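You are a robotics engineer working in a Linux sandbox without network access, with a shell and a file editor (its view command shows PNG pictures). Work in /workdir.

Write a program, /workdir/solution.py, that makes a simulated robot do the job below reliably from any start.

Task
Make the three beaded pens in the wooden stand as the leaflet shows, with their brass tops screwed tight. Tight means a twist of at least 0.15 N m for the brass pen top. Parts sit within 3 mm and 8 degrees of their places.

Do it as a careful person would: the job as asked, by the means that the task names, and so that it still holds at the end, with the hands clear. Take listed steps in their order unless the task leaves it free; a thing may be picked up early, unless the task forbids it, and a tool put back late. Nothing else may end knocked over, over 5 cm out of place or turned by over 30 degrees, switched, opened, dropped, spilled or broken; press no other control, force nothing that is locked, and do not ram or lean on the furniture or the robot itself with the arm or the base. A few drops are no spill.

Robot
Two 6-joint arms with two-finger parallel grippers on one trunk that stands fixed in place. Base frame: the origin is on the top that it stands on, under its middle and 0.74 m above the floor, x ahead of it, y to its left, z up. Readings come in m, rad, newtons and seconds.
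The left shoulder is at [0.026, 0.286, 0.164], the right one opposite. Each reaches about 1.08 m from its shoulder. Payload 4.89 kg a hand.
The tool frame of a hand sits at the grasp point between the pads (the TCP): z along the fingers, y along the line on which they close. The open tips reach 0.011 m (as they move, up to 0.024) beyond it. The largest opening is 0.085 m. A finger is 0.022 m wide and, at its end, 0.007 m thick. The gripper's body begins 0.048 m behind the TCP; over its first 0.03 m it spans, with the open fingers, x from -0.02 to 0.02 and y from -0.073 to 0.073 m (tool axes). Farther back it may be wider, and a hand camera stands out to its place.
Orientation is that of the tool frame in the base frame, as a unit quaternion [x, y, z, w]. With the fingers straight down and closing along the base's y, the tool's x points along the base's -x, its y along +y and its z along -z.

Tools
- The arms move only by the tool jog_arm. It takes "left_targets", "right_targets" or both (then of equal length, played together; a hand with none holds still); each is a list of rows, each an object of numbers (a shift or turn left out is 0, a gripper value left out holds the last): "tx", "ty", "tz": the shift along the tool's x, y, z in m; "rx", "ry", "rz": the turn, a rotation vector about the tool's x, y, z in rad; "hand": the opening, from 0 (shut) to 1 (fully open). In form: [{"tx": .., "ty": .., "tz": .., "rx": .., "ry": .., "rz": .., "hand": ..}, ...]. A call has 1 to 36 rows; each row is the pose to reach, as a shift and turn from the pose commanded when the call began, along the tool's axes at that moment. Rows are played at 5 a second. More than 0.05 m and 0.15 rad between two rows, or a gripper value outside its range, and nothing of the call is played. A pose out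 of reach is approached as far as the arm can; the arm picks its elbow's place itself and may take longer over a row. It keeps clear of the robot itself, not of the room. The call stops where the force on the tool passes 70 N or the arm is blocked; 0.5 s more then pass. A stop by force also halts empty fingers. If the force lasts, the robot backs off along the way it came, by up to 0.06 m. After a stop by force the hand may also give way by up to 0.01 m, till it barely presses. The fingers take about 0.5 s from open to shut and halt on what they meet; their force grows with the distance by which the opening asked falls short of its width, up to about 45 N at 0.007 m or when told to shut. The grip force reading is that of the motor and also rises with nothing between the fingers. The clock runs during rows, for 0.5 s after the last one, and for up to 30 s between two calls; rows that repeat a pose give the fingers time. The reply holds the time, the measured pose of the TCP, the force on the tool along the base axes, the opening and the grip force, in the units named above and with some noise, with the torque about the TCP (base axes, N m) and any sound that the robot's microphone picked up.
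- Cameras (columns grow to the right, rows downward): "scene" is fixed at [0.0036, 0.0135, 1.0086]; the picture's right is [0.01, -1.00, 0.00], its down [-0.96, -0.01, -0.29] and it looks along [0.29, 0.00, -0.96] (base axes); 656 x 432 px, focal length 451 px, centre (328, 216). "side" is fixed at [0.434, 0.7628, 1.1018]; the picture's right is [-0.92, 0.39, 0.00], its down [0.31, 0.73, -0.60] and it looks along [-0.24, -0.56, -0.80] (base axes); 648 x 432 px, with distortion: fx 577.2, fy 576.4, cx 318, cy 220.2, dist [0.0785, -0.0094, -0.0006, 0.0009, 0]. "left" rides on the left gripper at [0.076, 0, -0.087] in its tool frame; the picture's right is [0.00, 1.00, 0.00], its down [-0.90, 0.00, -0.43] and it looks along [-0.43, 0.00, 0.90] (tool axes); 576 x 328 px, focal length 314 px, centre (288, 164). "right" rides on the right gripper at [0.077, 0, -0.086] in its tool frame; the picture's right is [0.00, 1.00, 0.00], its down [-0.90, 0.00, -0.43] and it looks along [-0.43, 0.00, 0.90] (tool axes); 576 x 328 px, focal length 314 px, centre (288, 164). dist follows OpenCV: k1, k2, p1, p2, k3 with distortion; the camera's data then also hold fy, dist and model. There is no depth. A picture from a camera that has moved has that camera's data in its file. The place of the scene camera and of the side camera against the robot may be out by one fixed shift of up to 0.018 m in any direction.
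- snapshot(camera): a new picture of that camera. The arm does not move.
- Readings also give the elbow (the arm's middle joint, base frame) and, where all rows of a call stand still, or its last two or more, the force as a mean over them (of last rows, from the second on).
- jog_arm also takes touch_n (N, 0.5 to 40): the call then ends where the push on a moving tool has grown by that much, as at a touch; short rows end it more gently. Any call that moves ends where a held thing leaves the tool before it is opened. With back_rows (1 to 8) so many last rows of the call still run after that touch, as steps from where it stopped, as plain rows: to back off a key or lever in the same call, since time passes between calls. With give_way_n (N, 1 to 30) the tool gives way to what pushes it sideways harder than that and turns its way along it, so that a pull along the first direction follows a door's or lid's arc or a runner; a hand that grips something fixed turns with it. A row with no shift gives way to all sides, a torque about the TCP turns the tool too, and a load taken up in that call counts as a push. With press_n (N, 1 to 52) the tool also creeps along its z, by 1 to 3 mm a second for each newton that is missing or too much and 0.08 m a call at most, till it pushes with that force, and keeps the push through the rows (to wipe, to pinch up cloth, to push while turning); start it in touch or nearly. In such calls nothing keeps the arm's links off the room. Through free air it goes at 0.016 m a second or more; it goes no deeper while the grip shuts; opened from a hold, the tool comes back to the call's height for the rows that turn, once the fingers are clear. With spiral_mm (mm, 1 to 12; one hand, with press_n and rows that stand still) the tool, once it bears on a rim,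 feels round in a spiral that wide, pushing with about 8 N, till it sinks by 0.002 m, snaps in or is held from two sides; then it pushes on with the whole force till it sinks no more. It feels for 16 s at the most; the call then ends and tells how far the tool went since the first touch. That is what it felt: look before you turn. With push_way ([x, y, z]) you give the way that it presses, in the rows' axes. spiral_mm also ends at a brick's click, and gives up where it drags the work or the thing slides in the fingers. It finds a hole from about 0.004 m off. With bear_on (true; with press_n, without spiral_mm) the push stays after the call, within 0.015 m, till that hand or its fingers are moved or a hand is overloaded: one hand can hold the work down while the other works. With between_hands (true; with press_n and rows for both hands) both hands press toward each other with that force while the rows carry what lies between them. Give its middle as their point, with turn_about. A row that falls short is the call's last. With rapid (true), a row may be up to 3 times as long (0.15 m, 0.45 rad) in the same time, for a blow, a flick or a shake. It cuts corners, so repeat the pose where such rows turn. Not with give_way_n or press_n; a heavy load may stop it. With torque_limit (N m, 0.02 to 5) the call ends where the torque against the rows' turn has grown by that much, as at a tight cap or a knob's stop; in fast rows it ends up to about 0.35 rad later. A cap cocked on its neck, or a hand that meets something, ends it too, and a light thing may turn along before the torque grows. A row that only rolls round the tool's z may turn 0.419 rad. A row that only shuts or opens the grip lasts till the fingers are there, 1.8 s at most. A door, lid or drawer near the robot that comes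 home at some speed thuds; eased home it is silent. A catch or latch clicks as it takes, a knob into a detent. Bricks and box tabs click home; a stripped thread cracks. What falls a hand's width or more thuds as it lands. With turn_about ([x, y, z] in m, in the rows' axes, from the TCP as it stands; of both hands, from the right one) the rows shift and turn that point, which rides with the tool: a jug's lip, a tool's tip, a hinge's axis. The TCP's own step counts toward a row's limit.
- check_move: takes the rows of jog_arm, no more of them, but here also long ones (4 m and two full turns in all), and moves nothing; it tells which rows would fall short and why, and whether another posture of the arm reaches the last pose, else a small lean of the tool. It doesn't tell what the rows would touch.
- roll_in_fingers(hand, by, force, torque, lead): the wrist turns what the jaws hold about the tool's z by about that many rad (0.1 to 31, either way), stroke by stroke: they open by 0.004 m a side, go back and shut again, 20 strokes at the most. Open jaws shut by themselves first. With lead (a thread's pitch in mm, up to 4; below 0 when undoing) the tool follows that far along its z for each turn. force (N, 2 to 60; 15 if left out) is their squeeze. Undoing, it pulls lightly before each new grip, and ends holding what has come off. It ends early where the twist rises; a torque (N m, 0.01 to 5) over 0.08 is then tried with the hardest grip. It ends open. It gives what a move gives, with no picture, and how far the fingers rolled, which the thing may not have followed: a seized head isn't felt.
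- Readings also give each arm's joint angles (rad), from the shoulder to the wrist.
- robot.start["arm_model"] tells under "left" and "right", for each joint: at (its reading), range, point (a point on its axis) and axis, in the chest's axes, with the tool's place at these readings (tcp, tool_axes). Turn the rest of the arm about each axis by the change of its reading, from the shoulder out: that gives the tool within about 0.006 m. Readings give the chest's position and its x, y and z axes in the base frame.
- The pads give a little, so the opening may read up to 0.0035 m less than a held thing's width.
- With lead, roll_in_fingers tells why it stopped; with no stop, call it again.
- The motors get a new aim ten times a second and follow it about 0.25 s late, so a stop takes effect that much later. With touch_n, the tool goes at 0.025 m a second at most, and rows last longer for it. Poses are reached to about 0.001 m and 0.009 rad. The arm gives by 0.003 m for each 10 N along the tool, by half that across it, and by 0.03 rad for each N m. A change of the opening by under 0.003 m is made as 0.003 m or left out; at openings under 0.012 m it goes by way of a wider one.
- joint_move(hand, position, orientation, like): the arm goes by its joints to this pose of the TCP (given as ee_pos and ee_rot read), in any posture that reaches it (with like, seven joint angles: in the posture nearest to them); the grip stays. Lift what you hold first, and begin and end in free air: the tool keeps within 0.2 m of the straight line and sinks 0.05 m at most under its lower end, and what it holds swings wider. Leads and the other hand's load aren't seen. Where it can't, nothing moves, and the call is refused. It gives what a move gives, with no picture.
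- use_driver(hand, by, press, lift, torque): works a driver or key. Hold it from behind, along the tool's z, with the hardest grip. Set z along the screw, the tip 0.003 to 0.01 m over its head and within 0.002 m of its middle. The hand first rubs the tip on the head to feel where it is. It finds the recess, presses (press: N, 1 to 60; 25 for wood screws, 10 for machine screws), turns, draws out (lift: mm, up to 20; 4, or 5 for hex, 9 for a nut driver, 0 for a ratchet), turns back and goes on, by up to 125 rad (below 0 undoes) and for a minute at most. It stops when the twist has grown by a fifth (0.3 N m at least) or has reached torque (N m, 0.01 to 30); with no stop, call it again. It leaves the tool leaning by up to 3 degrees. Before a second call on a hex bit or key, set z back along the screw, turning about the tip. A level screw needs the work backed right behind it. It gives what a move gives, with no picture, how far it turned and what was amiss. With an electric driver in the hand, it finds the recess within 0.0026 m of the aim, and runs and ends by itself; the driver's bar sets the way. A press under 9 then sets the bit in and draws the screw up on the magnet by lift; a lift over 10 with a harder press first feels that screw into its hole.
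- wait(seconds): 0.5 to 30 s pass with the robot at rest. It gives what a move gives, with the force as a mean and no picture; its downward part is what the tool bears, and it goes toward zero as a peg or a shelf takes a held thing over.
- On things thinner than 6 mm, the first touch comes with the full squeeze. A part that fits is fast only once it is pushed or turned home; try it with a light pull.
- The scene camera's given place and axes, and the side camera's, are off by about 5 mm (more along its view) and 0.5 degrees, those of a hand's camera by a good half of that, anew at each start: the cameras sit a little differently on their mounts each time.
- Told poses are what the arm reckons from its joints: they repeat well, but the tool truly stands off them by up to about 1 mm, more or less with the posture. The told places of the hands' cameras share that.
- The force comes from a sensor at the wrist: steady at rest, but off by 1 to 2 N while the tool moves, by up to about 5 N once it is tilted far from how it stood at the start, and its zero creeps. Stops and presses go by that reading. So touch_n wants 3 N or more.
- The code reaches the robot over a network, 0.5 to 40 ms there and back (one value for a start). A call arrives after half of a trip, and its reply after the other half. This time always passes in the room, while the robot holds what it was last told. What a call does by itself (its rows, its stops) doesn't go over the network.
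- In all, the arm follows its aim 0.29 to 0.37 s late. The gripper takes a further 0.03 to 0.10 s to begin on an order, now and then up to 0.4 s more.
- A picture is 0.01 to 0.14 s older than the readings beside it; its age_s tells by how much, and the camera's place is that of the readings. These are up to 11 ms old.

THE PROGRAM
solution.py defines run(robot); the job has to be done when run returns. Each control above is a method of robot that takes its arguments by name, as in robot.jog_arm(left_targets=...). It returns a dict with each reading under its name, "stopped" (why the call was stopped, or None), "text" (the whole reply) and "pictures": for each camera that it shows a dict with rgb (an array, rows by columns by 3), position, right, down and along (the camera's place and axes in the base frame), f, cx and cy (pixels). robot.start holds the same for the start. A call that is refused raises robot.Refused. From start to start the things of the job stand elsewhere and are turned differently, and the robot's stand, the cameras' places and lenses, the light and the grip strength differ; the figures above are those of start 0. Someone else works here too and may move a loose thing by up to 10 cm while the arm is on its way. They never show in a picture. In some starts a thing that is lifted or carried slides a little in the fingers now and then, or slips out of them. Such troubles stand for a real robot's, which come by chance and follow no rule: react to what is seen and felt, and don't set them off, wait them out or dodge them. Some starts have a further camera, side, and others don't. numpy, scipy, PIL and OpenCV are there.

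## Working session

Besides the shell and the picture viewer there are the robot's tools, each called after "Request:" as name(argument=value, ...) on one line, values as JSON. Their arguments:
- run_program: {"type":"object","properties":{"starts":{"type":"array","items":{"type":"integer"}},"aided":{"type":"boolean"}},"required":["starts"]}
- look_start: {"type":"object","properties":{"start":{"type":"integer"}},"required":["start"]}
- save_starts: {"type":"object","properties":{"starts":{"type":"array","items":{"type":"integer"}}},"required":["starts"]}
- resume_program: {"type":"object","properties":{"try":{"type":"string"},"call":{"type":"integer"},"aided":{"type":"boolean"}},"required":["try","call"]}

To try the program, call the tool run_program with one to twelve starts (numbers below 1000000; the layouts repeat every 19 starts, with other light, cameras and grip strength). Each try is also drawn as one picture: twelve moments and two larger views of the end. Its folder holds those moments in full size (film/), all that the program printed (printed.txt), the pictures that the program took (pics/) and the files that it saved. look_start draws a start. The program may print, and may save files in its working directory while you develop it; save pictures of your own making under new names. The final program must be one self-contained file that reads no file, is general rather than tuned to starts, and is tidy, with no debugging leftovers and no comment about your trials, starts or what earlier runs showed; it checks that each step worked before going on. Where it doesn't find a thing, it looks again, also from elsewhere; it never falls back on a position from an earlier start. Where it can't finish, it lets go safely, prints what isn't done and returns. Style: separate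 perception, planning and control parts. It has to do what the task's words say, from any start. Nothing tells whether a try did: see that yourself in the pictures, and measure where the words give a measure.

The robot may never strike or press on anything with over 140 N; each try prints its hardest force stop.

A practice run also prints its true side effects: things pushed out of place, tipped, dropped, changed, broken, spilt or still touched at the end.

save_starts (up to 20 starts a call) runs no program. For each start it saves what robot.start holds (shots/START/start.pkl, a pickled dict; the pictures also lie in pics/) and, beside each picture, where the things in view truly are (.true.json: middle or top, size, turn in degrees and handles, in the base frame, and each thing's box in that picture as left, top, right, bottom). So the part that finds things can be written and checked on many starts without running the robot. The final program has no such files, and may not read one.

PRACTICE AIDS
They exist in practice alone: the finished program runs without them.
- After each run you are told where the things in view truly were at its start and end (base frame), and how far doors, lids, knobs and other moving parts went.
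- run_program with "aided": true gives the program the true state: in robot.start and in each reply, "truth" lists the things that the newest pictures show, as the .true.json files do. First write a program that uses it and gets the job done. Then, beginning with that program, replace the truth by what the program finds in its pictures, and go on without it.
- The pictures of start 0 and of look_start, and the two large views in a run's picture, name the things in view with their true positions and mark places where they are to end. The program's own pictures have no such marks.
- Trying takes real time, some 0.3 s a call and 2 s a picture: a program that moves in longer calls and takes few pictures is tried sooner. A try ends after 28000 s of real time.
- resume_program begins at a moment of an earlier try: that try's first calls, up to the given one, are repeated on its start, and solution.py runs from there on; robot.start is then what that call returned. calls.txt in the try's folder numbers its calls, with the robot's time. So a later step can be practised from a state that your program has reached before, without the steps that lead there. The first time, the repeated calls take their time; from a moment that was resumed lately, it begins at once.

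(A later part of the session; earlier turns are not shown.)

```bash
cd /workdir; cat src/f_close.py src/g_scene.py
```

```text
# =============================================================================
# Perception: close looks
# =============================================================================

BARE_STRETCH, BARE_ROD = (-0.005, PEN_SHOULDER - 0.018), PEN_SHOULDER + 0.008
PEN_LEANS = 0.02 * np.array([[0, -0.02, 0, 1, 0, 0], [0.02, 0, 0, 0, 1, 0]])
STEADY_SHIFTS, SLIDING_SHIFTS = (0.003, 0.0005, 0.0002), (0.002, 0.0005, 0.004)
PAD_MIDDLE = np.array([0.0, 0.0, 0.015])


def facing_ends(view, shape, pose):
    """The open ends of a part that a view looks into."""
    return [end for end in shape.open_ends if end * pose.R[:, 2] @ unit(view.camera.p - pose.p) > 0.25]


def part_traces(views, kind, mouths=True):
    """What to look for of a bead or top: its outline and the mouths of its hole."""
    shape, insides = kind.shape, [view.likeness(kind.colour) for view in views]

    def traces(pose):
        found = [Trace(view, *silhouette(view, pose, shape.points), inside) for view, inside in zip(views, insides)]
        for view in views if mouths else ():
            for end in facing_ends(view, shape, pose):
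                rim = circle(MOUTH_RADIUS, end * shape.half, shape.sides)
                found.append(Trace(view, *silhouette(view, pose, rim, 1.5), view.holes))
        return found

    return traces


def mouth_seen(views, shape, pose):
    """Whether a view shows a dark hole where a mouth of the part should be."""
    return any(sample(view.holes, view.project(pose.to_base(circle(0.0015, end * shape.half)))).mean() > 0.3
               for view in views for end in facing_ends(view, shape, pose))


def resting_attitudes(shape):
    """The ways in which a part may rest, to start a fit from."""
    ways = spins_of(shape)
    if len(shape.open_ends) == 1:
        ways.append(turn([np.pi, 0, 0]))
    for tilt in shape.lies_at:
        ways += [turn_z(yaw) @ turn([tilt, 0, 0]) for yaw in np.arange(12) * np.pi / 6]
    return ways


def study_part(views, kind, place):
    """The best fit of a bead or top that lies near a place, in whatever attitude."""
    loose = freedom([0.005, 0.005, 0.003 if len(views) > 1 else 0.001])
    middle = fit_outlines(part_traces(views, kind, mouths=False), upright_at(place), loose, (14, 8, 4)).pose.p
    traces = part_traces(views, kind)
    ways = freedom([0.002, 0.002, 0.002 if len(views) > 1 else 0.001], [0.15, 0.15, 0.2])
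    fits = [fit_outlines(traces, Pose(middle, R), ways, (5, 3, 2)) for R in resting_attitudes(kind.shape)]
    best = fit_outlines(traces, max(fits, key=merit_of).pose, ways, (3, 2, 2))
    if best.pose.R[2, 2] < 0 and len(kind.shape.open_ends) == 2:
        return best._replace(pose=Pose(best.pose.p, best.pose.R @ turn([np.pi, 0, 0])))
    return best


def side_trace(view, pose, radius, low, high, inside):
    """The two long edges of a cylinder on the axis of pose, between two heights on that axis."""
    across = unit(np.cross(UP, pose.to_local(view.camera.p)))
    ends = view.project(pose.to_base([low * UP, high * UP, low * UP + radius * across]))
    normal = unit(ends[1] - ends[0])[::-1] * [1, -1]
    normal *= np.sign(normal @ (ends[2] - ends[0]))
    axis = np.outer(np.linspace(low, high, int(np.clip(length(ends[1] - ends[0]) / 2.5, 4, 24))), UP)
    return Trace(view, np.vstack([axis + radius * across, axis - radius * across]),
                 np.repeat([normal, -normal], len(axis), 0), inside)


def end_trace(view, pose, inside):
    """The arcs, facing a view, in which the paint on a pen's barrel ends."""
    facing = bearing(pose.to_local(view.camera.p))
    arc = BARREL.radius * np.array([heading(facing + angle) for angle in np.linspace(-0.8, 0.8, 8)])
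    low, high = view.project(pose.to_base(np.outer(PEN_PAINT, UP)))
    return Trace(view, np.vstack([arc + height * UP for height in PEN_PAINT]),
                 np.repeat([unit(low - high), unit(high - low)], len(arc), 0), inside)


def paint_traces(views, kind, sides=True):
    """What to look for of the paint on a pen's barrel: its ends and its sides."""
    pairs = [(view, view.likeness(kind.colour)) for view in views]
    return lambda pose: ([end_trace(view, pose, inside) for view, inside in pairs]
                         + [side_trace(view, pose, BARREL.radius, *PEN_PAINT, inside) for view, inside in pairs if sides])


def fit_barrel(views, kind, guess, stretch, ways, reaches):
    """Fit a stretch of a pen's barrel. Its glossy sides mirror what is near, so it is rated by its middle's colour."""
    likenesses = [view.likeness(kind.colour) for view in views]
    insides = [(likeness + cv2.dilate(likeness, np.ones((1, 7)))) / 2 for likeness in likenesses]

    def traces(pose):
        return [side_trace(view, pose, BARREL.radius, *stretch, inside) for view, inside in zip(views, insides)]

    pose = fit_outlines(traces, guess, ways, reaches).pose
    middle = pose.to_base(np.outer(np.linspace(*stretch, 16), UP))
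    colour = np.concatenate([sample(likeness, view.project(middle))[view.shows(middle)]
                             for view, likeness in zip(views, likenesses)])
    return Fit(pose, float(colour.sum()), len(colour))


def fit_rod(views, guess, low, ways, reaches):
    """Fit a pen's rod from a height on the pen to its end."""
    return fit_outlines(lambda pose: [side_trace(view, pose, ROD_RADIUS, low, PEN_END - 0.001, view.streaks)
                                      for view in views], guess, ways, reaches)


def study_standing_pen(views, kind, guess):
    barrel = fit_barrel(views, kind, guess, BARE_STRETCH, freedom([0.006, 0.006, 0], [0.01, 0.01, 0]), (14, 8, 4, 2))
    ways = np.vstack([freedom([0.0005, 0.0005, 0]), PEN_LEANS])
    rod = fit_rod(views, barrel.pose, BARE_ROD, ways, (5, 3, 2))
    return barrel._replace(pose=rod.pose, hits=barrel.hits * (1 + rod.support))


def rod_contrast(views, pose):
    """How clearly a thin line shows where the rod of a lying pen should be."""
    rod, contrasts = pose.to_base(np.outer(np.linspace(PEN_SHOULDER + 0.012, PEN_END - 0.004, 12), UP)), []
    strip = rod[:, None] + np.outer(np.linspace(-0.004, 0.004, 9), unit(np.cross(pose.R[:, 2], UP)))
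    for view in views:
        colours = sample(view.rgb, view.project(strip))
        from_sides = [np.linalg.norm(colours[:, 3:6] - colours[:, [side]], axis=-1) for side in (0, -1)]
        contrasts += list(np.minimum(*from_sides).max(1)[view.shows(strip).all(1)])
    return (sum(contrasts) + 15.0) / (len(contrasts) + 1)


def study_lying_pen(views, kind, guess):
    ways = freedom([0.004, 0.004, 0.008], [0.1, 0.1, 0], guess.R)
    fit = max((fit_outlines(paint_traces(views, kind), guess.moved(shift * guess.R[:, 2]), ways, (20, 12, 6, 3, 2))
               for shift in (-0.016, -0.004, 0.008)), key=merit_of)
    reversed_pose = fit.pose.carry(Pose(sum(PEN_PAINT) * UP, turn([np.pi, 0, 0])))
    return fit._replace(pose=max(fit.pose, reversed_pose, key=lambda pose: rod_contrast(views, pose)))


def study_loose(views, thing):
    """The best fit of a loose thing near its supposed pose."""
    if thing.kind.shape is not BARREL:
        return study_part(views, thing.kind, thing.pose.p)
    return (study_standing_pen if thing.upright else study_lying_pen)(views, thing.kind, thing.pose)


def shift_of(view, thing):
    """How far a thing stands from where it was seen before; None if it is gone."""
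    kind, pose = thing.kind, thing.pose
    if kind.shape is BARREL and thing.upright:
        ways = freedom([0, 0.002, 0], axes=view.hand.R)
        fit = max(fit_rod([view], pose, BARE_ROD, ways, (8, 4, 2)),
                  fit_barrel([view], kind, pose, BARE_STRETCH, ways, (8, 4, 2)), key=support_of)
    else:
        traces = (paint_traces if kind.shape is BARREL else part_traces)([view], kind)
        fit = fit_outlines(traces, pose, freedom([0.002, 0.002, 0]), (8, 4, 2, 2))
    return fit.pose.p - pose.p if fit.support > 0.4 else None


def spins_of(shape):
    return [turn_z(spin) for spin in ((0, 0.35, 0.7) if shape is FACETED else (0,))]


def fit_held_part(views, held, shifts):
    """Fit a bead or top between the fingers, which may be off by shifts along the tool's axes.

    The outline of a top tells too little of its tilt, so that is kept as it was gripped.
    """
    views, shape = [view.in_hand() for view in views], held.kind.shape
    ways = freedom(shifts, [0, 0, 0] if shape is TOP else [0.02 if shape is FACETED else 0.1, 0.12, 0.2])
    return max((fit_outlines(part_traces(views, held.kind), Pose(held.pose.p, held.pose.R @ spin), ways,
                             (10, 5, 3, 2, 2)) for spin in spins_of(shape)), key=merit_of)


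def fit_held_pen(view, held):
    """Fit a pen between the fingers, where it may have slid along the pads and swivelled."""
    views = [view.in_hand()]
    sides = fit_barrel(views, held.kind, held.pose, (PEN_POINT + 0.015, 0.02),
                       freedom([0, 0.0003, 0], [0.005, 0, 0], held.pose.R @ leaning(held.pose.R[1], np.eye(3)[1])),
                       (6, 3, 2))
    swivel = np.array([0, 0.06, 0])
    ways = np.vstack([freedom([0.001, 0, 0.003]), [*np.cross(swivel, held.pose.p - PAD_MIDDLE), *swivel]])
    ends = fit_outlines(paint_traces(views, held.kind, sides=False), sides.pose, ways, (14, 8, 4, 2))
    return sides._replace(pose=ends.pose) if ends.support > 0.3 else sides


def as_gripped(view, thing):
    """A thing as the fingers hold it that have just shut on it: midway, and straight if it has straight sides."""
    p, R = view.hand.inverse().carry(thing.pose)
    if thing.kind.shape not in (ROUND, DISC):
        R = leaning(R[:, 2] * [1, 0, 1], R[:, 2]) @ R
    held = Load(thing.kind, Pose(p * [1, 0, 1], R))
    if thing.kind.shape is not BARREL:
        steady, by_size = (fit_held_part([view], held, shifts) for shifts in (STEADY_SHIFTS, SLIDING_SHIFTS))
        if steady.support > 0.5 and length(steady.pose.p - held.pose.p) < 0.002:
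            held.pose, held.size_error = steady.pose, by_size.pose.p - steady.pose.p
    return held


def study_held(view, held):
    """The fit, in the tool frame, of a part between the fingers. If it has slid, its size tells how far off it is."""
    if held.kind.shape is BARREL:
        return fit_held_pen(view, held)
    fit = fit_held_part([view], held, STEADY_SHIFTS)
    if length(fit.pose.p - held.pose.p) < 0.0008:
        return fit
    fit = fit_held_part([view], held, SLIDING_SHIFTS)
    return fit._replace(pose=fit.pose.moved(-held.size_error))


def study_stacked(views, kind, place, depth_doubt=0.0005):
    """The fit of a bead or top that sits on a rod near a place."""
    ways = freedom([0.003, 0.003, depth_doubt], [0, 0, 0.3 * (kind.shape is FACETED)])
    traces = part_traces(views, kind, mouths=False)
    return max((fit_outlines(traces, Pose(place, spin), ways, (10, 5, 3, 2)) for spin in spins_of(kind.shape)),
               key=merit_of)


def stack_height(beads):
    """The top of some beads on a pen, above the middle of its barrel."""
    return PEN_SHOULDER + sum(2 * kind.shape.half for kind in beads)


def study_seated(views, socket, kind, bare):
    """The fit of the barrel of a pen in the stand, where it may lean."""
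    return fit_barrel(views, kind, upright_at([*socket[:2], SEATED_PEN_HEIGHT]),
                      BARE_STRETCH if bare else (-0.005, 0.014),
                      np.vstack([PEN_LEANS, freedom([0.0006, 0.0006, 0])]), (6, 3, 2))


def lean_toward(socket, point):
    """The attitude of a pen in a socket whose axis passes through a point."""
    return leaning(point - [*socket[:2], SEATED_PEN_HEIGHT - 0.02])


def study_last(views, socket, stack, depth_doubt=0.0005):
    """The fit of the last part of a stack, and the height on the pen at which its middle belongs."""
    fit = study_seated(views, socket, stack[0], len(stack) == 1)
    if len(stack) == 1:
        rod = fit_rod(views, fit.pose, BARE_ROD, freedom([0.001, 0.001, 0]), (5, 3, 2))
        return max(fit, rod, key=support_of)._replace(pose=rod.pose), 0.0
    last = stack[-1].shape
    height = PEN_END - TOP_RESTS_BY + last.half if last is TOP else stack_height(stack[1:]) - last.half
    return study_stacked(views, stack[-1], fit.pose.to_base(height * UP), depth_doubt), height


def last_in_place(views, socket, stack):
    fit, _ = study_last(views, socket, stack, 0.003 if stack[-1].shape is TOP else 0.0005)
    return fit.support > 0.4 and fit.hits > 6


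def study_rod(views, socket, stack):
    """The pose of a pen with its beads in the stand; None if it is not seen there."""
    fit, height = study_last(views, socket, stack)
    if fit.support < 0.3:
        return None
    if not height:
        return fit.pose
    R, low = lean_toward(socket, fit.pose.p), min(stack_height(stack[1:]) + 0.006, PEN_END - 0.005)
    return fit_rod(views, Pose(fit.pose.p - R @ (height * UP), R), low, freedom([0.0004, 0.0004, 0]), (2, 2)).pose


def study_top(views, socket, stack):
    """The pose of the top on a pen, with z along the pen; None if it is not seen there."""
    fit, _ = study_last(views, socket, stack, 0.003)
    return Pose(fit.pose.p, lean_toward(socket, fit.pose.p)) if fit.support > 0.45 and fit.hits > 20 else None


def barrel_aside(view, kind, place):
    """How far a pen's barrel stands from a place, along the line on which the fingers close; or None."""
    fit = fit_barrel([view], kind, upright_at(place), (-0.012, 0.015),
                     freedom([0, 0.003, 0], [0.02, 0, 0], view.hand.R), (12, 6, 3, 2))
    return fit.pose.p - place if fit.support > 0.4 else None


# =============================================================================
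# Perception: what is known of the table
# =============================================================================

@dataclass(eq=False)
class Thing:
    kind: Kind
    pose: Pose

    @property
    def tilt(self):
        return angle_between(self.pose.R[:, 2], UP)

    @property
    def upright(self):
        return self.tilt < 0.42


@dataclass(eq=False)
class Load(Thing):
    """A thing in a hand, posed in the tool frame, and the error in placing it by its size in the picture."""
    size_error: np.ndarray = field(default_factory=lambda: np.zeros(3))

    def body(self, hand):
        """Points round the thing in the base frame, with the hand at a pose."""
        return hand.carry(self.pose).to_base(1.05 * self.kind.shape.points)


@dataclass(eq=False)
class Board:
    pose: Pose
    pegs: np.ndarray
    holders: np.ndarray


class Scene:
    """Where things were last seen.

    loose lists the parts that seem to lie about, the likelier first; stacks lists, for each
    socket, the kinds of its pen and of what is on that.
    """

    def __init__(self):
        self.leaflet = self.stand = None
        self.boards, self.loose = [], []
        self.stacks = [[] for _ in RECIPE]

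    def socket(self, index):
        return self.stand.to_base(SOCKETS[index])

    def above(self, index, height):
        """The place at a height over the table, straight above a socket."""
        return self.socket(index) * [1, 1, 0] + height * UP

    def wanted(self):
        """The kinds of the parts that are not in the stand yet, one entry a part."""
        return [kind for parts, stack in zip(RECIPE, self.stacks) for kind in parts[len(stack):]]

    def on_table(self, place):
        return place[0] > self.leaflet.p[0] + WALL_BEHIND_LEAFLET - TABLE_SIZE[0]

    def on_peg(self, place):
        pegs = np.vstack([board.pose.to_base(board.pegs) for board in self.boards])
        return np.linalg.norm((pegs - place)[:, :2], axis=1).min() < 0.008

    def board_near(self, place):
        return min(self.boards, key=lambda board: length(board.pose.p - place))

    def floor(self, points):
        """The height of the table or board under points."""
        height = np.zeros(np.shape(points)[:-1])
        for board in self.boards:
            over = (np.abs(board.pose.to_local(points)[..., :2]) < BOARD_HALF[:2] + 0.001).all(-1)
            height = np.where(over, 2 * BOARD_HALF[2], height)
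        return height

    def brasswork(self):
        """The stand's rings and plate, each with a margin."""
        rings = [socket + circle(RING_RADIUS + 0.002, 0, 12) for socket in SOCKETS]
        return [self.stand.to_base(body) for body in (*rings, PLATE + corners(PLATE_HALF + 0.002))]

    def mask(self, view):
        """Hide from a view what could be taken for a loose part."""
        view.hide(leaflet_body(self.leaflet))
        if self.stand is None:
            return
        view.hide(self.stand.to_base(corners(STAND_HALF + 0.001) + STAND_HALF[2] * UP))
        for index, stack in enumerate(self.stacks):
            if stack:
                view.hide(self.socket(index) + np.vstack([circle(0.008, 0, 8), circle(0.016, 0.12, 8)]))

    def spot(self, views, kind):
        """Likely poses of a loose part of a kind in masked views, as (score, pose)."""
        if kind.shape is not BARREL:
            return spot_parts(views, kind, self.floor(GRID))
        standing = in_holders(spot_standing_pens(views, kind), self.boards[0].pose)
        return likeliest_first(standing + [(0.5 * score, pose) for score, pose in spot_lying_pens(views, kind)])

    def respot(self, view, thing):
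        """Correct the supposed place of a bead or top from a masked close view."""
        if thing.kind.shape is not BARREL:
            near = (pose for _, pose in self.spot([view], thing.kind) if length(pose.p - thing.pose.p) < 0.015)
            thing.pose = next(near, thing.pose)

    def take_in(self, views):
        """Renew everything from views over the whole table."""
        self.leaflet = self.leaflet or find_leaflet(views)
        if self.leaflet is None:
            raise Trouble("the leaflet was not found")
        for view in views:
            view.hide(leaflet_body(self.leaflet))
        self.stand = find_stand(views, self.stand) or self.stand
        if self.stand is None:
            raise Trouble("the stand was not found")
        for view in views:
            self.mask(view)
        self._take_in_boards(views)
        wanted = self.wanted()
        self.loose = []
        for kind in dict.fromkeys(wanted):
            leads = [(score, pose) for score, pose in self.spot(views, kind) if self.on_table(pose.p)]
            least = 0.6 * min((score for score, _ in leads[:wanted.count(kind)]), default=0)
            self.loose += [Thing(kind, pose) for score, pose in leads if score > least]

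    def _take_in_boards(self, views):
        found = find_boards(views)
        if self.boards:
            for pose in found:
                board = self.board_near(pose.p)
                if length(board.pose.p - pose.p) < 0.15:
                    board.pose = nearer_way(pose, board.pose)
            return
        if len(found) < 2:
            raise Trouble("the boards were not found")
        pens = [lead for kind, *_ in RECIPE for lead in spot_standing_pens(views, kind)]
        pen_board = max((way for pose in found for way in either_way(pose)),
                        key=lambda way: sum(score for score, _ in in_holders(pens, way)))
        bead_board = max(found, key=lambda pose: length(pose.p - pen_board.p))
        self.boards = [Board(pen_board, TOP_PEGS, PEN_HOLDERS), Board(bead_board, BEAD_PEGS, np.empty((0, 3)))]

    def confirm_stand(self, views):
        """Renew the stand's pose from close views."""
        fit = fit_stand(views, self.stand)
        if fit.support < 0.3:
            raise Trouble("the stand is no longer where it was")
        self.stand = fit.pose

    def forget(self, doubted):
        self.loose = [thing for thing in self.loose if not doubted(thing)]

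    def refine_around(self, views, thing):
        """Renew the boards and parts next to a thing from close views of it."""
        only_one = self.wanted().count(thing.kind) == 1
        self.forget(lambda lead: lead is not thing and (only_one and lead.kind == thing.kind
                                                        or length((lead.pose.p - thing.pose.p)[:2]) < 0.013))
        for board in self.boards:
            if length(board.pose.p - thing.pose.p) < 0.17:
                fit = fit_board(views, board.pose)
                if fit.support > 0.5 and fit.hits > 40:
                    board.pose = fit.pose
        for near in self.loose:
            if near is not thing and near.kind.shape is not BARREL and length(near.pose.p - thing.pose.p) < 0.05:
                fit = study_part(views, near.kind, near.pose.p)
                if fit.support > 0.6 and fit.hits > 25:
                    near.pose = fit.pose

    def settle(self, thing):
        """Set a thing on the surface that must bear it, which is surer than its seen height."""
        if thing.kind.shape is not BARREL:
            self._settle_part(thing)
        elif not thing.upright:
            ends = thing.pose.to_base(np.outer(PEN_PAINT, UP))
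            lowest = self.floor(ends) + BARREL.radius
            ends[:, 2] = np.where(ends[:, 2] < lowest + 0.004, lowest, ends[:, 2])
            axis = unit(ends[1] - ends[0])
            thing.pose = Pose(ends[0] - PEN_PAINT[0] * axis, leaning(axis))

    def _settle_part(self, thing):
        shape, (p, R) = thing.kind.shape, thing.pose
        if thing.tilt < 0.06:
            R = turn_z(bearing(R[:, 0]))
        grounds = [COLLAR_HEIGHT if self.on_peg(p) else float(self.floor(p))]
        if thing.tilt >= 0.06:
            grounds += [0.0, float(self.floor(p))]
        sink = min((p[2] - shape.reach(R, -UP) - ground for ground in grounds), key=lambda gap: abs(gap - 0.0007))
        thing.pose = Pose(p - sink * UP * (abs(sink) < 0.004), R)
```

```bash
cd /workdir; cat src/p_arm.py src/q_path.py
```

```text
# =============================================================================
# Planning: the robot's shape
# =============================================================================

MAX_OPENING = 0.0853
PAD_HALF_WIDTH = 0.011
CAMERA_PLACE = np.array([0.076, 0.0, -0.087])


def tip_reach(opening):
    """How far the finger tips stand beyond the TCP; they swing forward as they shut."""
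    swing = 0.037 - (MAX_OPENING - opening) / 2
    return np.sqrt(0.0575 ** 2 - swing ** 2) - 0.033


def tip_corners(opening):
    """The two corners of the finger tips, as seen along the line on which they close."""
    return np.array([[x, 0, tip_reach(opening)] for x in (-PAD_HALF_WIDTH, PAD_HALF_WIDTH)])


def ball_row(a, b, radius, count):
    """Balls (x, y, z, radius) spread evenly from a to b."""
    return np.column_stack([np.linspace(a, b, count), np.full(count, radius)])


def hand_balls(opening):
    """Balls that cover the gripper and its camera, in the tool frame."""
    gap, tip = opening / 2, tip_reach(opening)
    knuckle = np.array([0.056 + 0.14 * gap, -0.058 - 0.6 * gap])
    heel = np.array([gap + 0.022, tip - 0.044])
    finger = []
    for z in (0.0035, 0.009, 0.016, 0.024, 0.032):
        finger.append(ball_row([-0.008, gap + 0.0035, tip - z], [0.008, gap + 0.0035, tip - z], 0.004, 4))
    for z in (0.011, 0.019, 0.028):
        finger.append(ball_row([-0.006, gap + 0.008, tip - z], [0.006, gap + 0.008, tip - z], 0.006, 2))
    for x in (-0.009, 0.009):
        finger.append(ball_row([x, *heel], [x, *knuckle], 0.011, 5))
        finger.append(ball_row([x, gap + 0.012, tip - 0.043], [x, 0.020, -0.062], 0.011, 3))
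    finger = np.vstack(finger)
    return np.vstack([
        finger, finger * [1, -1, 1, 1],
        ball_row([0, -0.026, -0.076], [0, 0.026, -0.076], 0.024, 3),
        ball_row([0, 0, -0.115], [0, 0, -0.295], 0.044, 7),
        ball_row([-0.040, 0, -0.092], [-0.040, 0, -0.102], 0.026, 2),
        ball_row([0.046, 0, -0.114], [0.062, 0, -0.106], 0.010, 2),
        [[0.082, 0, -0.095, 0.024]]])


def carried(balls, poses):
    """Tool-frame balls at each of the poses."""
    P, R = np.array([q.p for q in poses]), np.array([q.R for q in poses])
    centres = P[:, None] + balls[:, :3] @ R.transpose(0, 2, 1)
    return np.concatenate([centres, np.broadcast_to(balls[:, 3:], centres.shape[:2] + (1,))], 2)


class HandState(NamedTuple):
    """What a hand is like: where, how far open, and balls that cover its load (tool frame)."""
    pose: Pose
    opening: float
    load: np.ndarray = np.empty((0, 4))


class Arm:
    """Kinematics of one arm in its working posture: elbow up, wrist reaching forward."""
    FOOT_BALLS = 4

    def __init__(self, hand, start):
        model = start["arm_model"][hand]
        points = np.array(model["point"]) + start["chest position"]
        across = np.array(model["axis"][1])
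        self.side = 1.0 if hand == "left" else -1.0
        self.base = points[0]
        self.limits = np.array(model["range"])[[0, 1, 3, 4, 5, 6]]
        self.insets = -self.side * (points - self.base) @ across
        flat = points - np.outer(points @ across, across)
        self.upper, self.fore = length(flat[3] - flat[1]), length(flat[4] - flat[3])
        self.wrist = length(flat[6, :2] - flat[5, :2])
        self.tool = points[5, 2] - model["tcp"][2] - start["chest position"][2]

    def _plane(self, swing):
        """The forward and leftward directions of the plane in which the arm bends."""
        h, zero = -self.side * swing, np.zeros_like(swing)
        return (np.stack([np.cos(h), np.sin(h), zero], -1),
                np.stack([-np.sin(h), np.cos(h), zero], -1))

    def joints(self, poses):
        """Joint angles for each pose; NaN where it is out of reach."""
        P, R = np.array([q.p for q in poses]), np.array([q.R for q in poses])
        x, z = R[:, :, 0], R[:, :, 2]
        centre = P - self.tool * z - self.base
        with np.errstate(invalid="ignore", divide="ignore"):
            swing = (-self.side * np.arctan2(centre[:, 1], centre[:, 0])
                     - np.arcsin(self.insets[5] / np.hypot(centre[:, 0], centre[:, 1])))
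            forward, left = self._plane(swing)
            axis = unit(np.cross(z, left))
            end = centre - self.wrist * axis
            out, high = (end * forward).sum(1), end[:, 2]
            elbow = np.arccos((out ** 2 + high ** 2 - self.upper ** 2 - self.fore ** 2)
                              / (2 * self.upper * self.fore))
        shoulder = np.arctan2(out, high) - np.arctan2(
            self.fore * np.sin(elbow), self.upper + self.fore * np.cos(elbow))
        nod = shoulder + elbow - np.arctan2(-axis[:, 2], (axis * forward).sum(1))
        lean = np.arccos(np.clip(-self.side * (z * left).sum(1), -1, 1))
        roll = -self.side * np.arctan2((np.cross(axis, -x) * z).sum(1), -(axis * x).sum(1))
        return np.stack([swing, shoulder, elbow, nod, lean, roll], 1)

    def slack(self, q):
        """The least distance of any joint from its end; negative where out of reach."""
        room = np.minimum(q - self.limits[:, 0], self.limits[:, 1] - q).min(1)
        return np.nan_to_num(room, nan=-1.0)

    def _chain(self, q):
        forward, left = self._plane(q[:, 0])

        def along(angle):
            return np.sin(angle)[:, None] * forward + np.cos(angle)[:, None] * UP

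        elbow = self.base + self.upper * along(q[:, 1])
        end = elbow + self.fore * along(q[:, 1] + q[:, 2])
        return -self.side * left, elbow, end, along(q[:, 1] + q[:, 2] - q[:, 3] + np.pi / 2)

    def poses(self, q):
        inward, _, end, axis = self._chain(q)
        z = (np.cos(q[:, 4:5]) * inward
             + np.sin(q[:, 4:5]) * self.side * np.cross(axis, inward))
        roll = -self.side * q[:, 5:6]
        x = -np.cos(roll) * axis - np.sin(roll) * np.cross(z, axis)
        P = end + self.insets[5] * inward + self.wrist * axis + self.tool * z
        return [Pose(p, R) for p, R in zip(P, np.stack([x, np.cross(z, x), z], -1))]

    def link_balls(self, q):
        """Balls that cover the links: (foot to upper arm, elbow to wrist), per posture."""
        inward, elbow, end, axis = self._chain(q)
        base = np.broadcast_to(self.base, elbow.shape)
        shoulder, wrist = self.insets[1] * inward, end + self.insets[5] * inward

        def cover(*links):
            return np.concatenate([
                np.concatenate([np.linspace(a, b, n, axis=1), np.full((len(q), n, 1), r)], 2)
                for a, b, r, n in links], 1)

        return (cover((base - 0.14 * UP, base + 0.02 * UP, 0.072, self.FOOT_BALLS),
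                      (base + 0.06 * inward, base + 0.15 * inward, 0.068, 3),
                      (base + shoulder, elbow + shoulder, 0.060, 10)),
                cover((elbow + shoulder, elbow, 0.066, 3),
                      (elbow, end, 0.048, 11),
                      (end - 0.025 * inward, wrist, 0.046, 5),
                      (wrist - 0.025 * axis, wrist + self.wrist * axis, 0.046, 4)))

    def balls(self, state):
        """Balls that cover the whole arm, with its hand and load, in one posture."""
        hand = carried(np.vstack([hand_balls(state.opening), state.load]), [state.pose])
        return np.concatenate([*self.link_balls(self.joints([state.pose])), hand], 1)


# =============================================================================
# Planning: clear paths
# =============================================================================

@dataclass
class Obstacles:
    """Boxes (pose, half sizes) and rods (end, end, radius) on the table top."""
    boxes: list = field(default_factory=list)
    rods: list = field(default_factory=list)
    FAR = 0.06

    def gaps(self, balls):
        """For each ball, its distance to the nearest obstacle, or FAR if that is less."""
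        *centres, radii = balls.reshape(-1, 4).T
        centres, gap = np.array(centres), np.full(len(radii), self.FAR)
        for pose, half in self.boxes:
            beyond = np.abs(pose.R.T @ (centres - pose.p[:, None])) - half[:, None]
            outside = np.linalg.norm(np.maximum(beyond, 0), axis=0)
            gap = np.minimum(gap, outside + np.minimum(beyond.max(0), 0) - radii)
        low = np.flatnonzero(centres[2] - radii < self.FAR + max((max(a[2], b[2]) + r for a, b, r in self.rods), default=0))
        centres, radii = centres[:, low], radii[low]
        for a, b, radius in self.rods:
            rel, span = centres - np.reshape(a, (3, 1)), np.subtract(b, a)
            rel -= np.outer(span, np.clip(span @ rel / max(span @ span, 1e-12), 0, 1))
            gap[low] = np.minimum(gap[low], np.sqrt(np.einsum("ij,ij->j", rel, rel)) - radius - radii)
        return gap.reshape(balls.shape[:-1])

    def around(self, place, reach):
        """Without the rods that stand farther than reach from a place."""
        return Obstacles(self.boxes, [(a, b, r) for a, b, r in self.rods
                                      if length((a + b)[:2] / 2 - place[:2]) - length((a - b)[:2]) / 2 < reach])


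TRUNK = Obstacles(
    boxes=[(upright_at([-0.02, 0.0, 0.095]), np.array([0.10, 0.028, 0.02]))],
    rods=[((0.0, 0.0, 0.0), (0.0, 0.0, 0.04), 0.052), ((0.0, 0.0, 0.1), (-0.22, 0.0, 1.0), 0.026)])


def ball_gaps(a, b):
    """Per posture, the least gap between two sets of balls."""
    a, b = a.astype(np.float32), b.astype(np.float32)
    gaps = -2 * a[..., :3] @ b[..., :3].transpose(0, 2, 1)
    gaps += (a[..., :3] ** 2).sum(-1)[:, :, None] + (b[..., :3] ** 2).sum(-1)[:, None, :] + 1e-6
    return ((np.sqrt(gaps) - b[:, None, :, 3]).min(2) - a[..., 3]).min(1)


def line(a, b, step=0.015, twist=0.1):
    """Poses on the straight way from a to b, both included."""
    vector = turn_between(a.R, b.R)
    count = int(max(length(b.p - a.p) / step, length(vector) / twist)) + 2
    return [Pose(a.p + s * (b.p - a.p), a.R @ turn(s * vector)) for s in np.linspace(0, 1, count)]


class Room:
    """The free room of one arm, given the obstacles and where the other arm stands."""
    TRAVEL_HEIGHTS = (0.0, 0.09, 0.15, 0.21, 0.27, 0.33, 0.40, 0.48)
    TRAVEL_MARGIN = 0.014
    ROBOT_MARGIN = 0.008
    STOPS = np.array(list(itertools.product((0.22, 0.30, 0.38, 0.46), np.linspace(-0.4, 0.4, 9), (0.12, 0.20, 0.30))))

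    def __init__(self, arms, hand, state, partner, obstacles):
        self.arm, self.obstacles = arms[hand], obstacles
        self.hand = np.vstack([hand_balls(state.opening), state.load])
        self.mate = arms[other(hand)].balls(partner)

    def gaps(self, poses):
        """Per pose: the gap to the things on the table, and the gap within the robot.

        The second is also small near the ends of the joints, and negative beyond them.
        """
        q = self.arm.joints(poses)
        inner, outer = self.arm.link_balls(np.nan_to_num(q))
        hand = carried(self.hand, poses)
        whole = np.concatenate([hand, outer, inner[:, Arm.FOOT_BALLS:]], 1)
        things = np.minimum(self.obstacles.gaps(whole).min(1), (outer[..., 2] - outer[..., 3]).min(1))
        return things, np.min([
            ball_gaps(np.concatenate([hand, outer[:, -6:]], 1), inner),
            ball_gaps(hand[:, self.hand[:, 2] > -0.2], outer[:, 3:13]),
            ball_gaps(whole, self.mate), TRUNK.gaps(whole).min(1), 0.4 * (self.arm.slack(q) - 0.02)], axis=0)

    def sights(self, poses, place):
        """Per pose, by how much the camera's line of sight to a place clears the robot and other things."""
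        cameras = carried(np.array([[*CAMERA_PLACE, 0.0]]), poses)
        rays = cameras + np.linspace(0.1, 0.9, 17)[:, None] * ([*place, 0.0] - cameras)
        inner, _ = self.arm.link_balls(self.arm.joints(poses))
        fingers = carried(self.hand[self.hand[:, 2] > -0.06], poses)
        beside = np.linalg.norm(rays[..., :2] - place[:2], axis=-1) > 0.025
        return np.min([ball_gaps(rays, inner), ball_gaps(rays, self.mate), 2 * ball_gaps(rays, fingers),
                       np.where(beside, self.obstacles.gaps(rays), np.inf).min(1)], axis=0)

    def clearance(self, poses):
        """The least gap to the things along a path; -1 where the arm cannot follow it."""
        things, robot = self.gaps(poses)
        jump = np.abs(np.diff(self.arm.joints(poses), axis=0)).max(initial=0)
        return float(things.min()) if robot.min() > self.ROBOT_MARGIN and jump < 1 else -1.0

    def _swing(self, a, b):
        """The way from a to b with every joint turning evenly."""
        qa, qb = self.arm.joints([a, b])
        if self.arm.slack(np.array([qa, qb])).min() < 0:
            return None
        count = int(np.abs((qb - qa) * [3, 3, 3, 1, 1, 1]).max() / 0.1) + 2
        return self.arm.poses(np.linspace(qa, qb, count))

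    def routes(self, start, goal):
        """Ways from start to goal as lists of legs (up, across, down), the lowest first.

        Going up and down, the arm need only keep the room that it has at the start and the goal.
        """
        things, robot = self.gaps([start, goal])
        if things[1] < 0 or robot[1] < self.ROBOT_MARGIN:
            return
        rising, sinking = np.minimum(things - 0.001, self.TRAVEL_MARGIN)
        own = np.clip(robot.min() - 0.004, -0.02, 2 * self.ROBOT_MARGIN)

        def keeps(leg, margin):
            return leg is not None and (np.min(self.gaps(leg), axis=1) >= [margin, own]).all()

        for za, zb in dict.fromkeys((max(start.p[2], z), max(goal.p[2], z)) for z in self.TRAVEL_HEIGHTS):
            a, b = start.at_height(za), goal.at_height(zb)
            rise = [line(start, a)] if za > start.p[2] else []
            sink = [line(b, goal)] if zb > goal.p[2] else []
            if not (all(keeps(leg, rising) for leg in rise) and all(keeps(leg, sinking) for leg in sink)):
                return
            if keeps(across := self._swing(a, b), self.TRAVEL_MARGIN):
                yield rise + [across] + sink

    def detours(self, start, goal):
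        """Ways from start to goal by one stop in the open, the shortest first."""
        stops = [Pose(p, R) for p in self.STOPS for R in (start.R, goal.R)]
        roomy = np.min(self.gaps(stops), axis=0) > 0.025
        stops = sorted(itertools.compress(stops, roomy),
                       key=lambda stop: length(stop.p - start.p) ** 2 + length(stop.p - goal.p) ** 2)
        for stop in stops[:80] if self.clearance([goal]) > 0 else ():
            out = next(self.routes(start, stop), None)
            if out and (on := next(self.routes(stop, goal), None)):
                yield out + on


def timed(leg, step, twist):
    """The poses of a leg at the rows' beat: at most step and twist a row, eased at both ends."""
    cost = np.cumsum([0] + [max(length(b.p - a.p) / step, length(turn_between(a.R, b.R)) / twist, 1e-6)
                            for a, b in zip(leg, leg[1:])])
    rows = np.arange(int(cost[-1]) + 3)
    speed = np.minimum(1, np.minimum(rows + 1, rows[::-1] + 0.4) / 2.2)
    marks = np.cumsum(speed) / speed.sum() * cost[-1]
    poses = []
    for at in np.interp(marks, cost, np.arange(len(leg))):
        k = min(int(at), len(leg) - 2)
        a, b, s = leg[k], leg[k + 1], at - k
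        poses.append(Pose(a.p + s * (b.p - a.p), a.R @ turn(s * turn_between(a.R, b.R))))
    return poses
```

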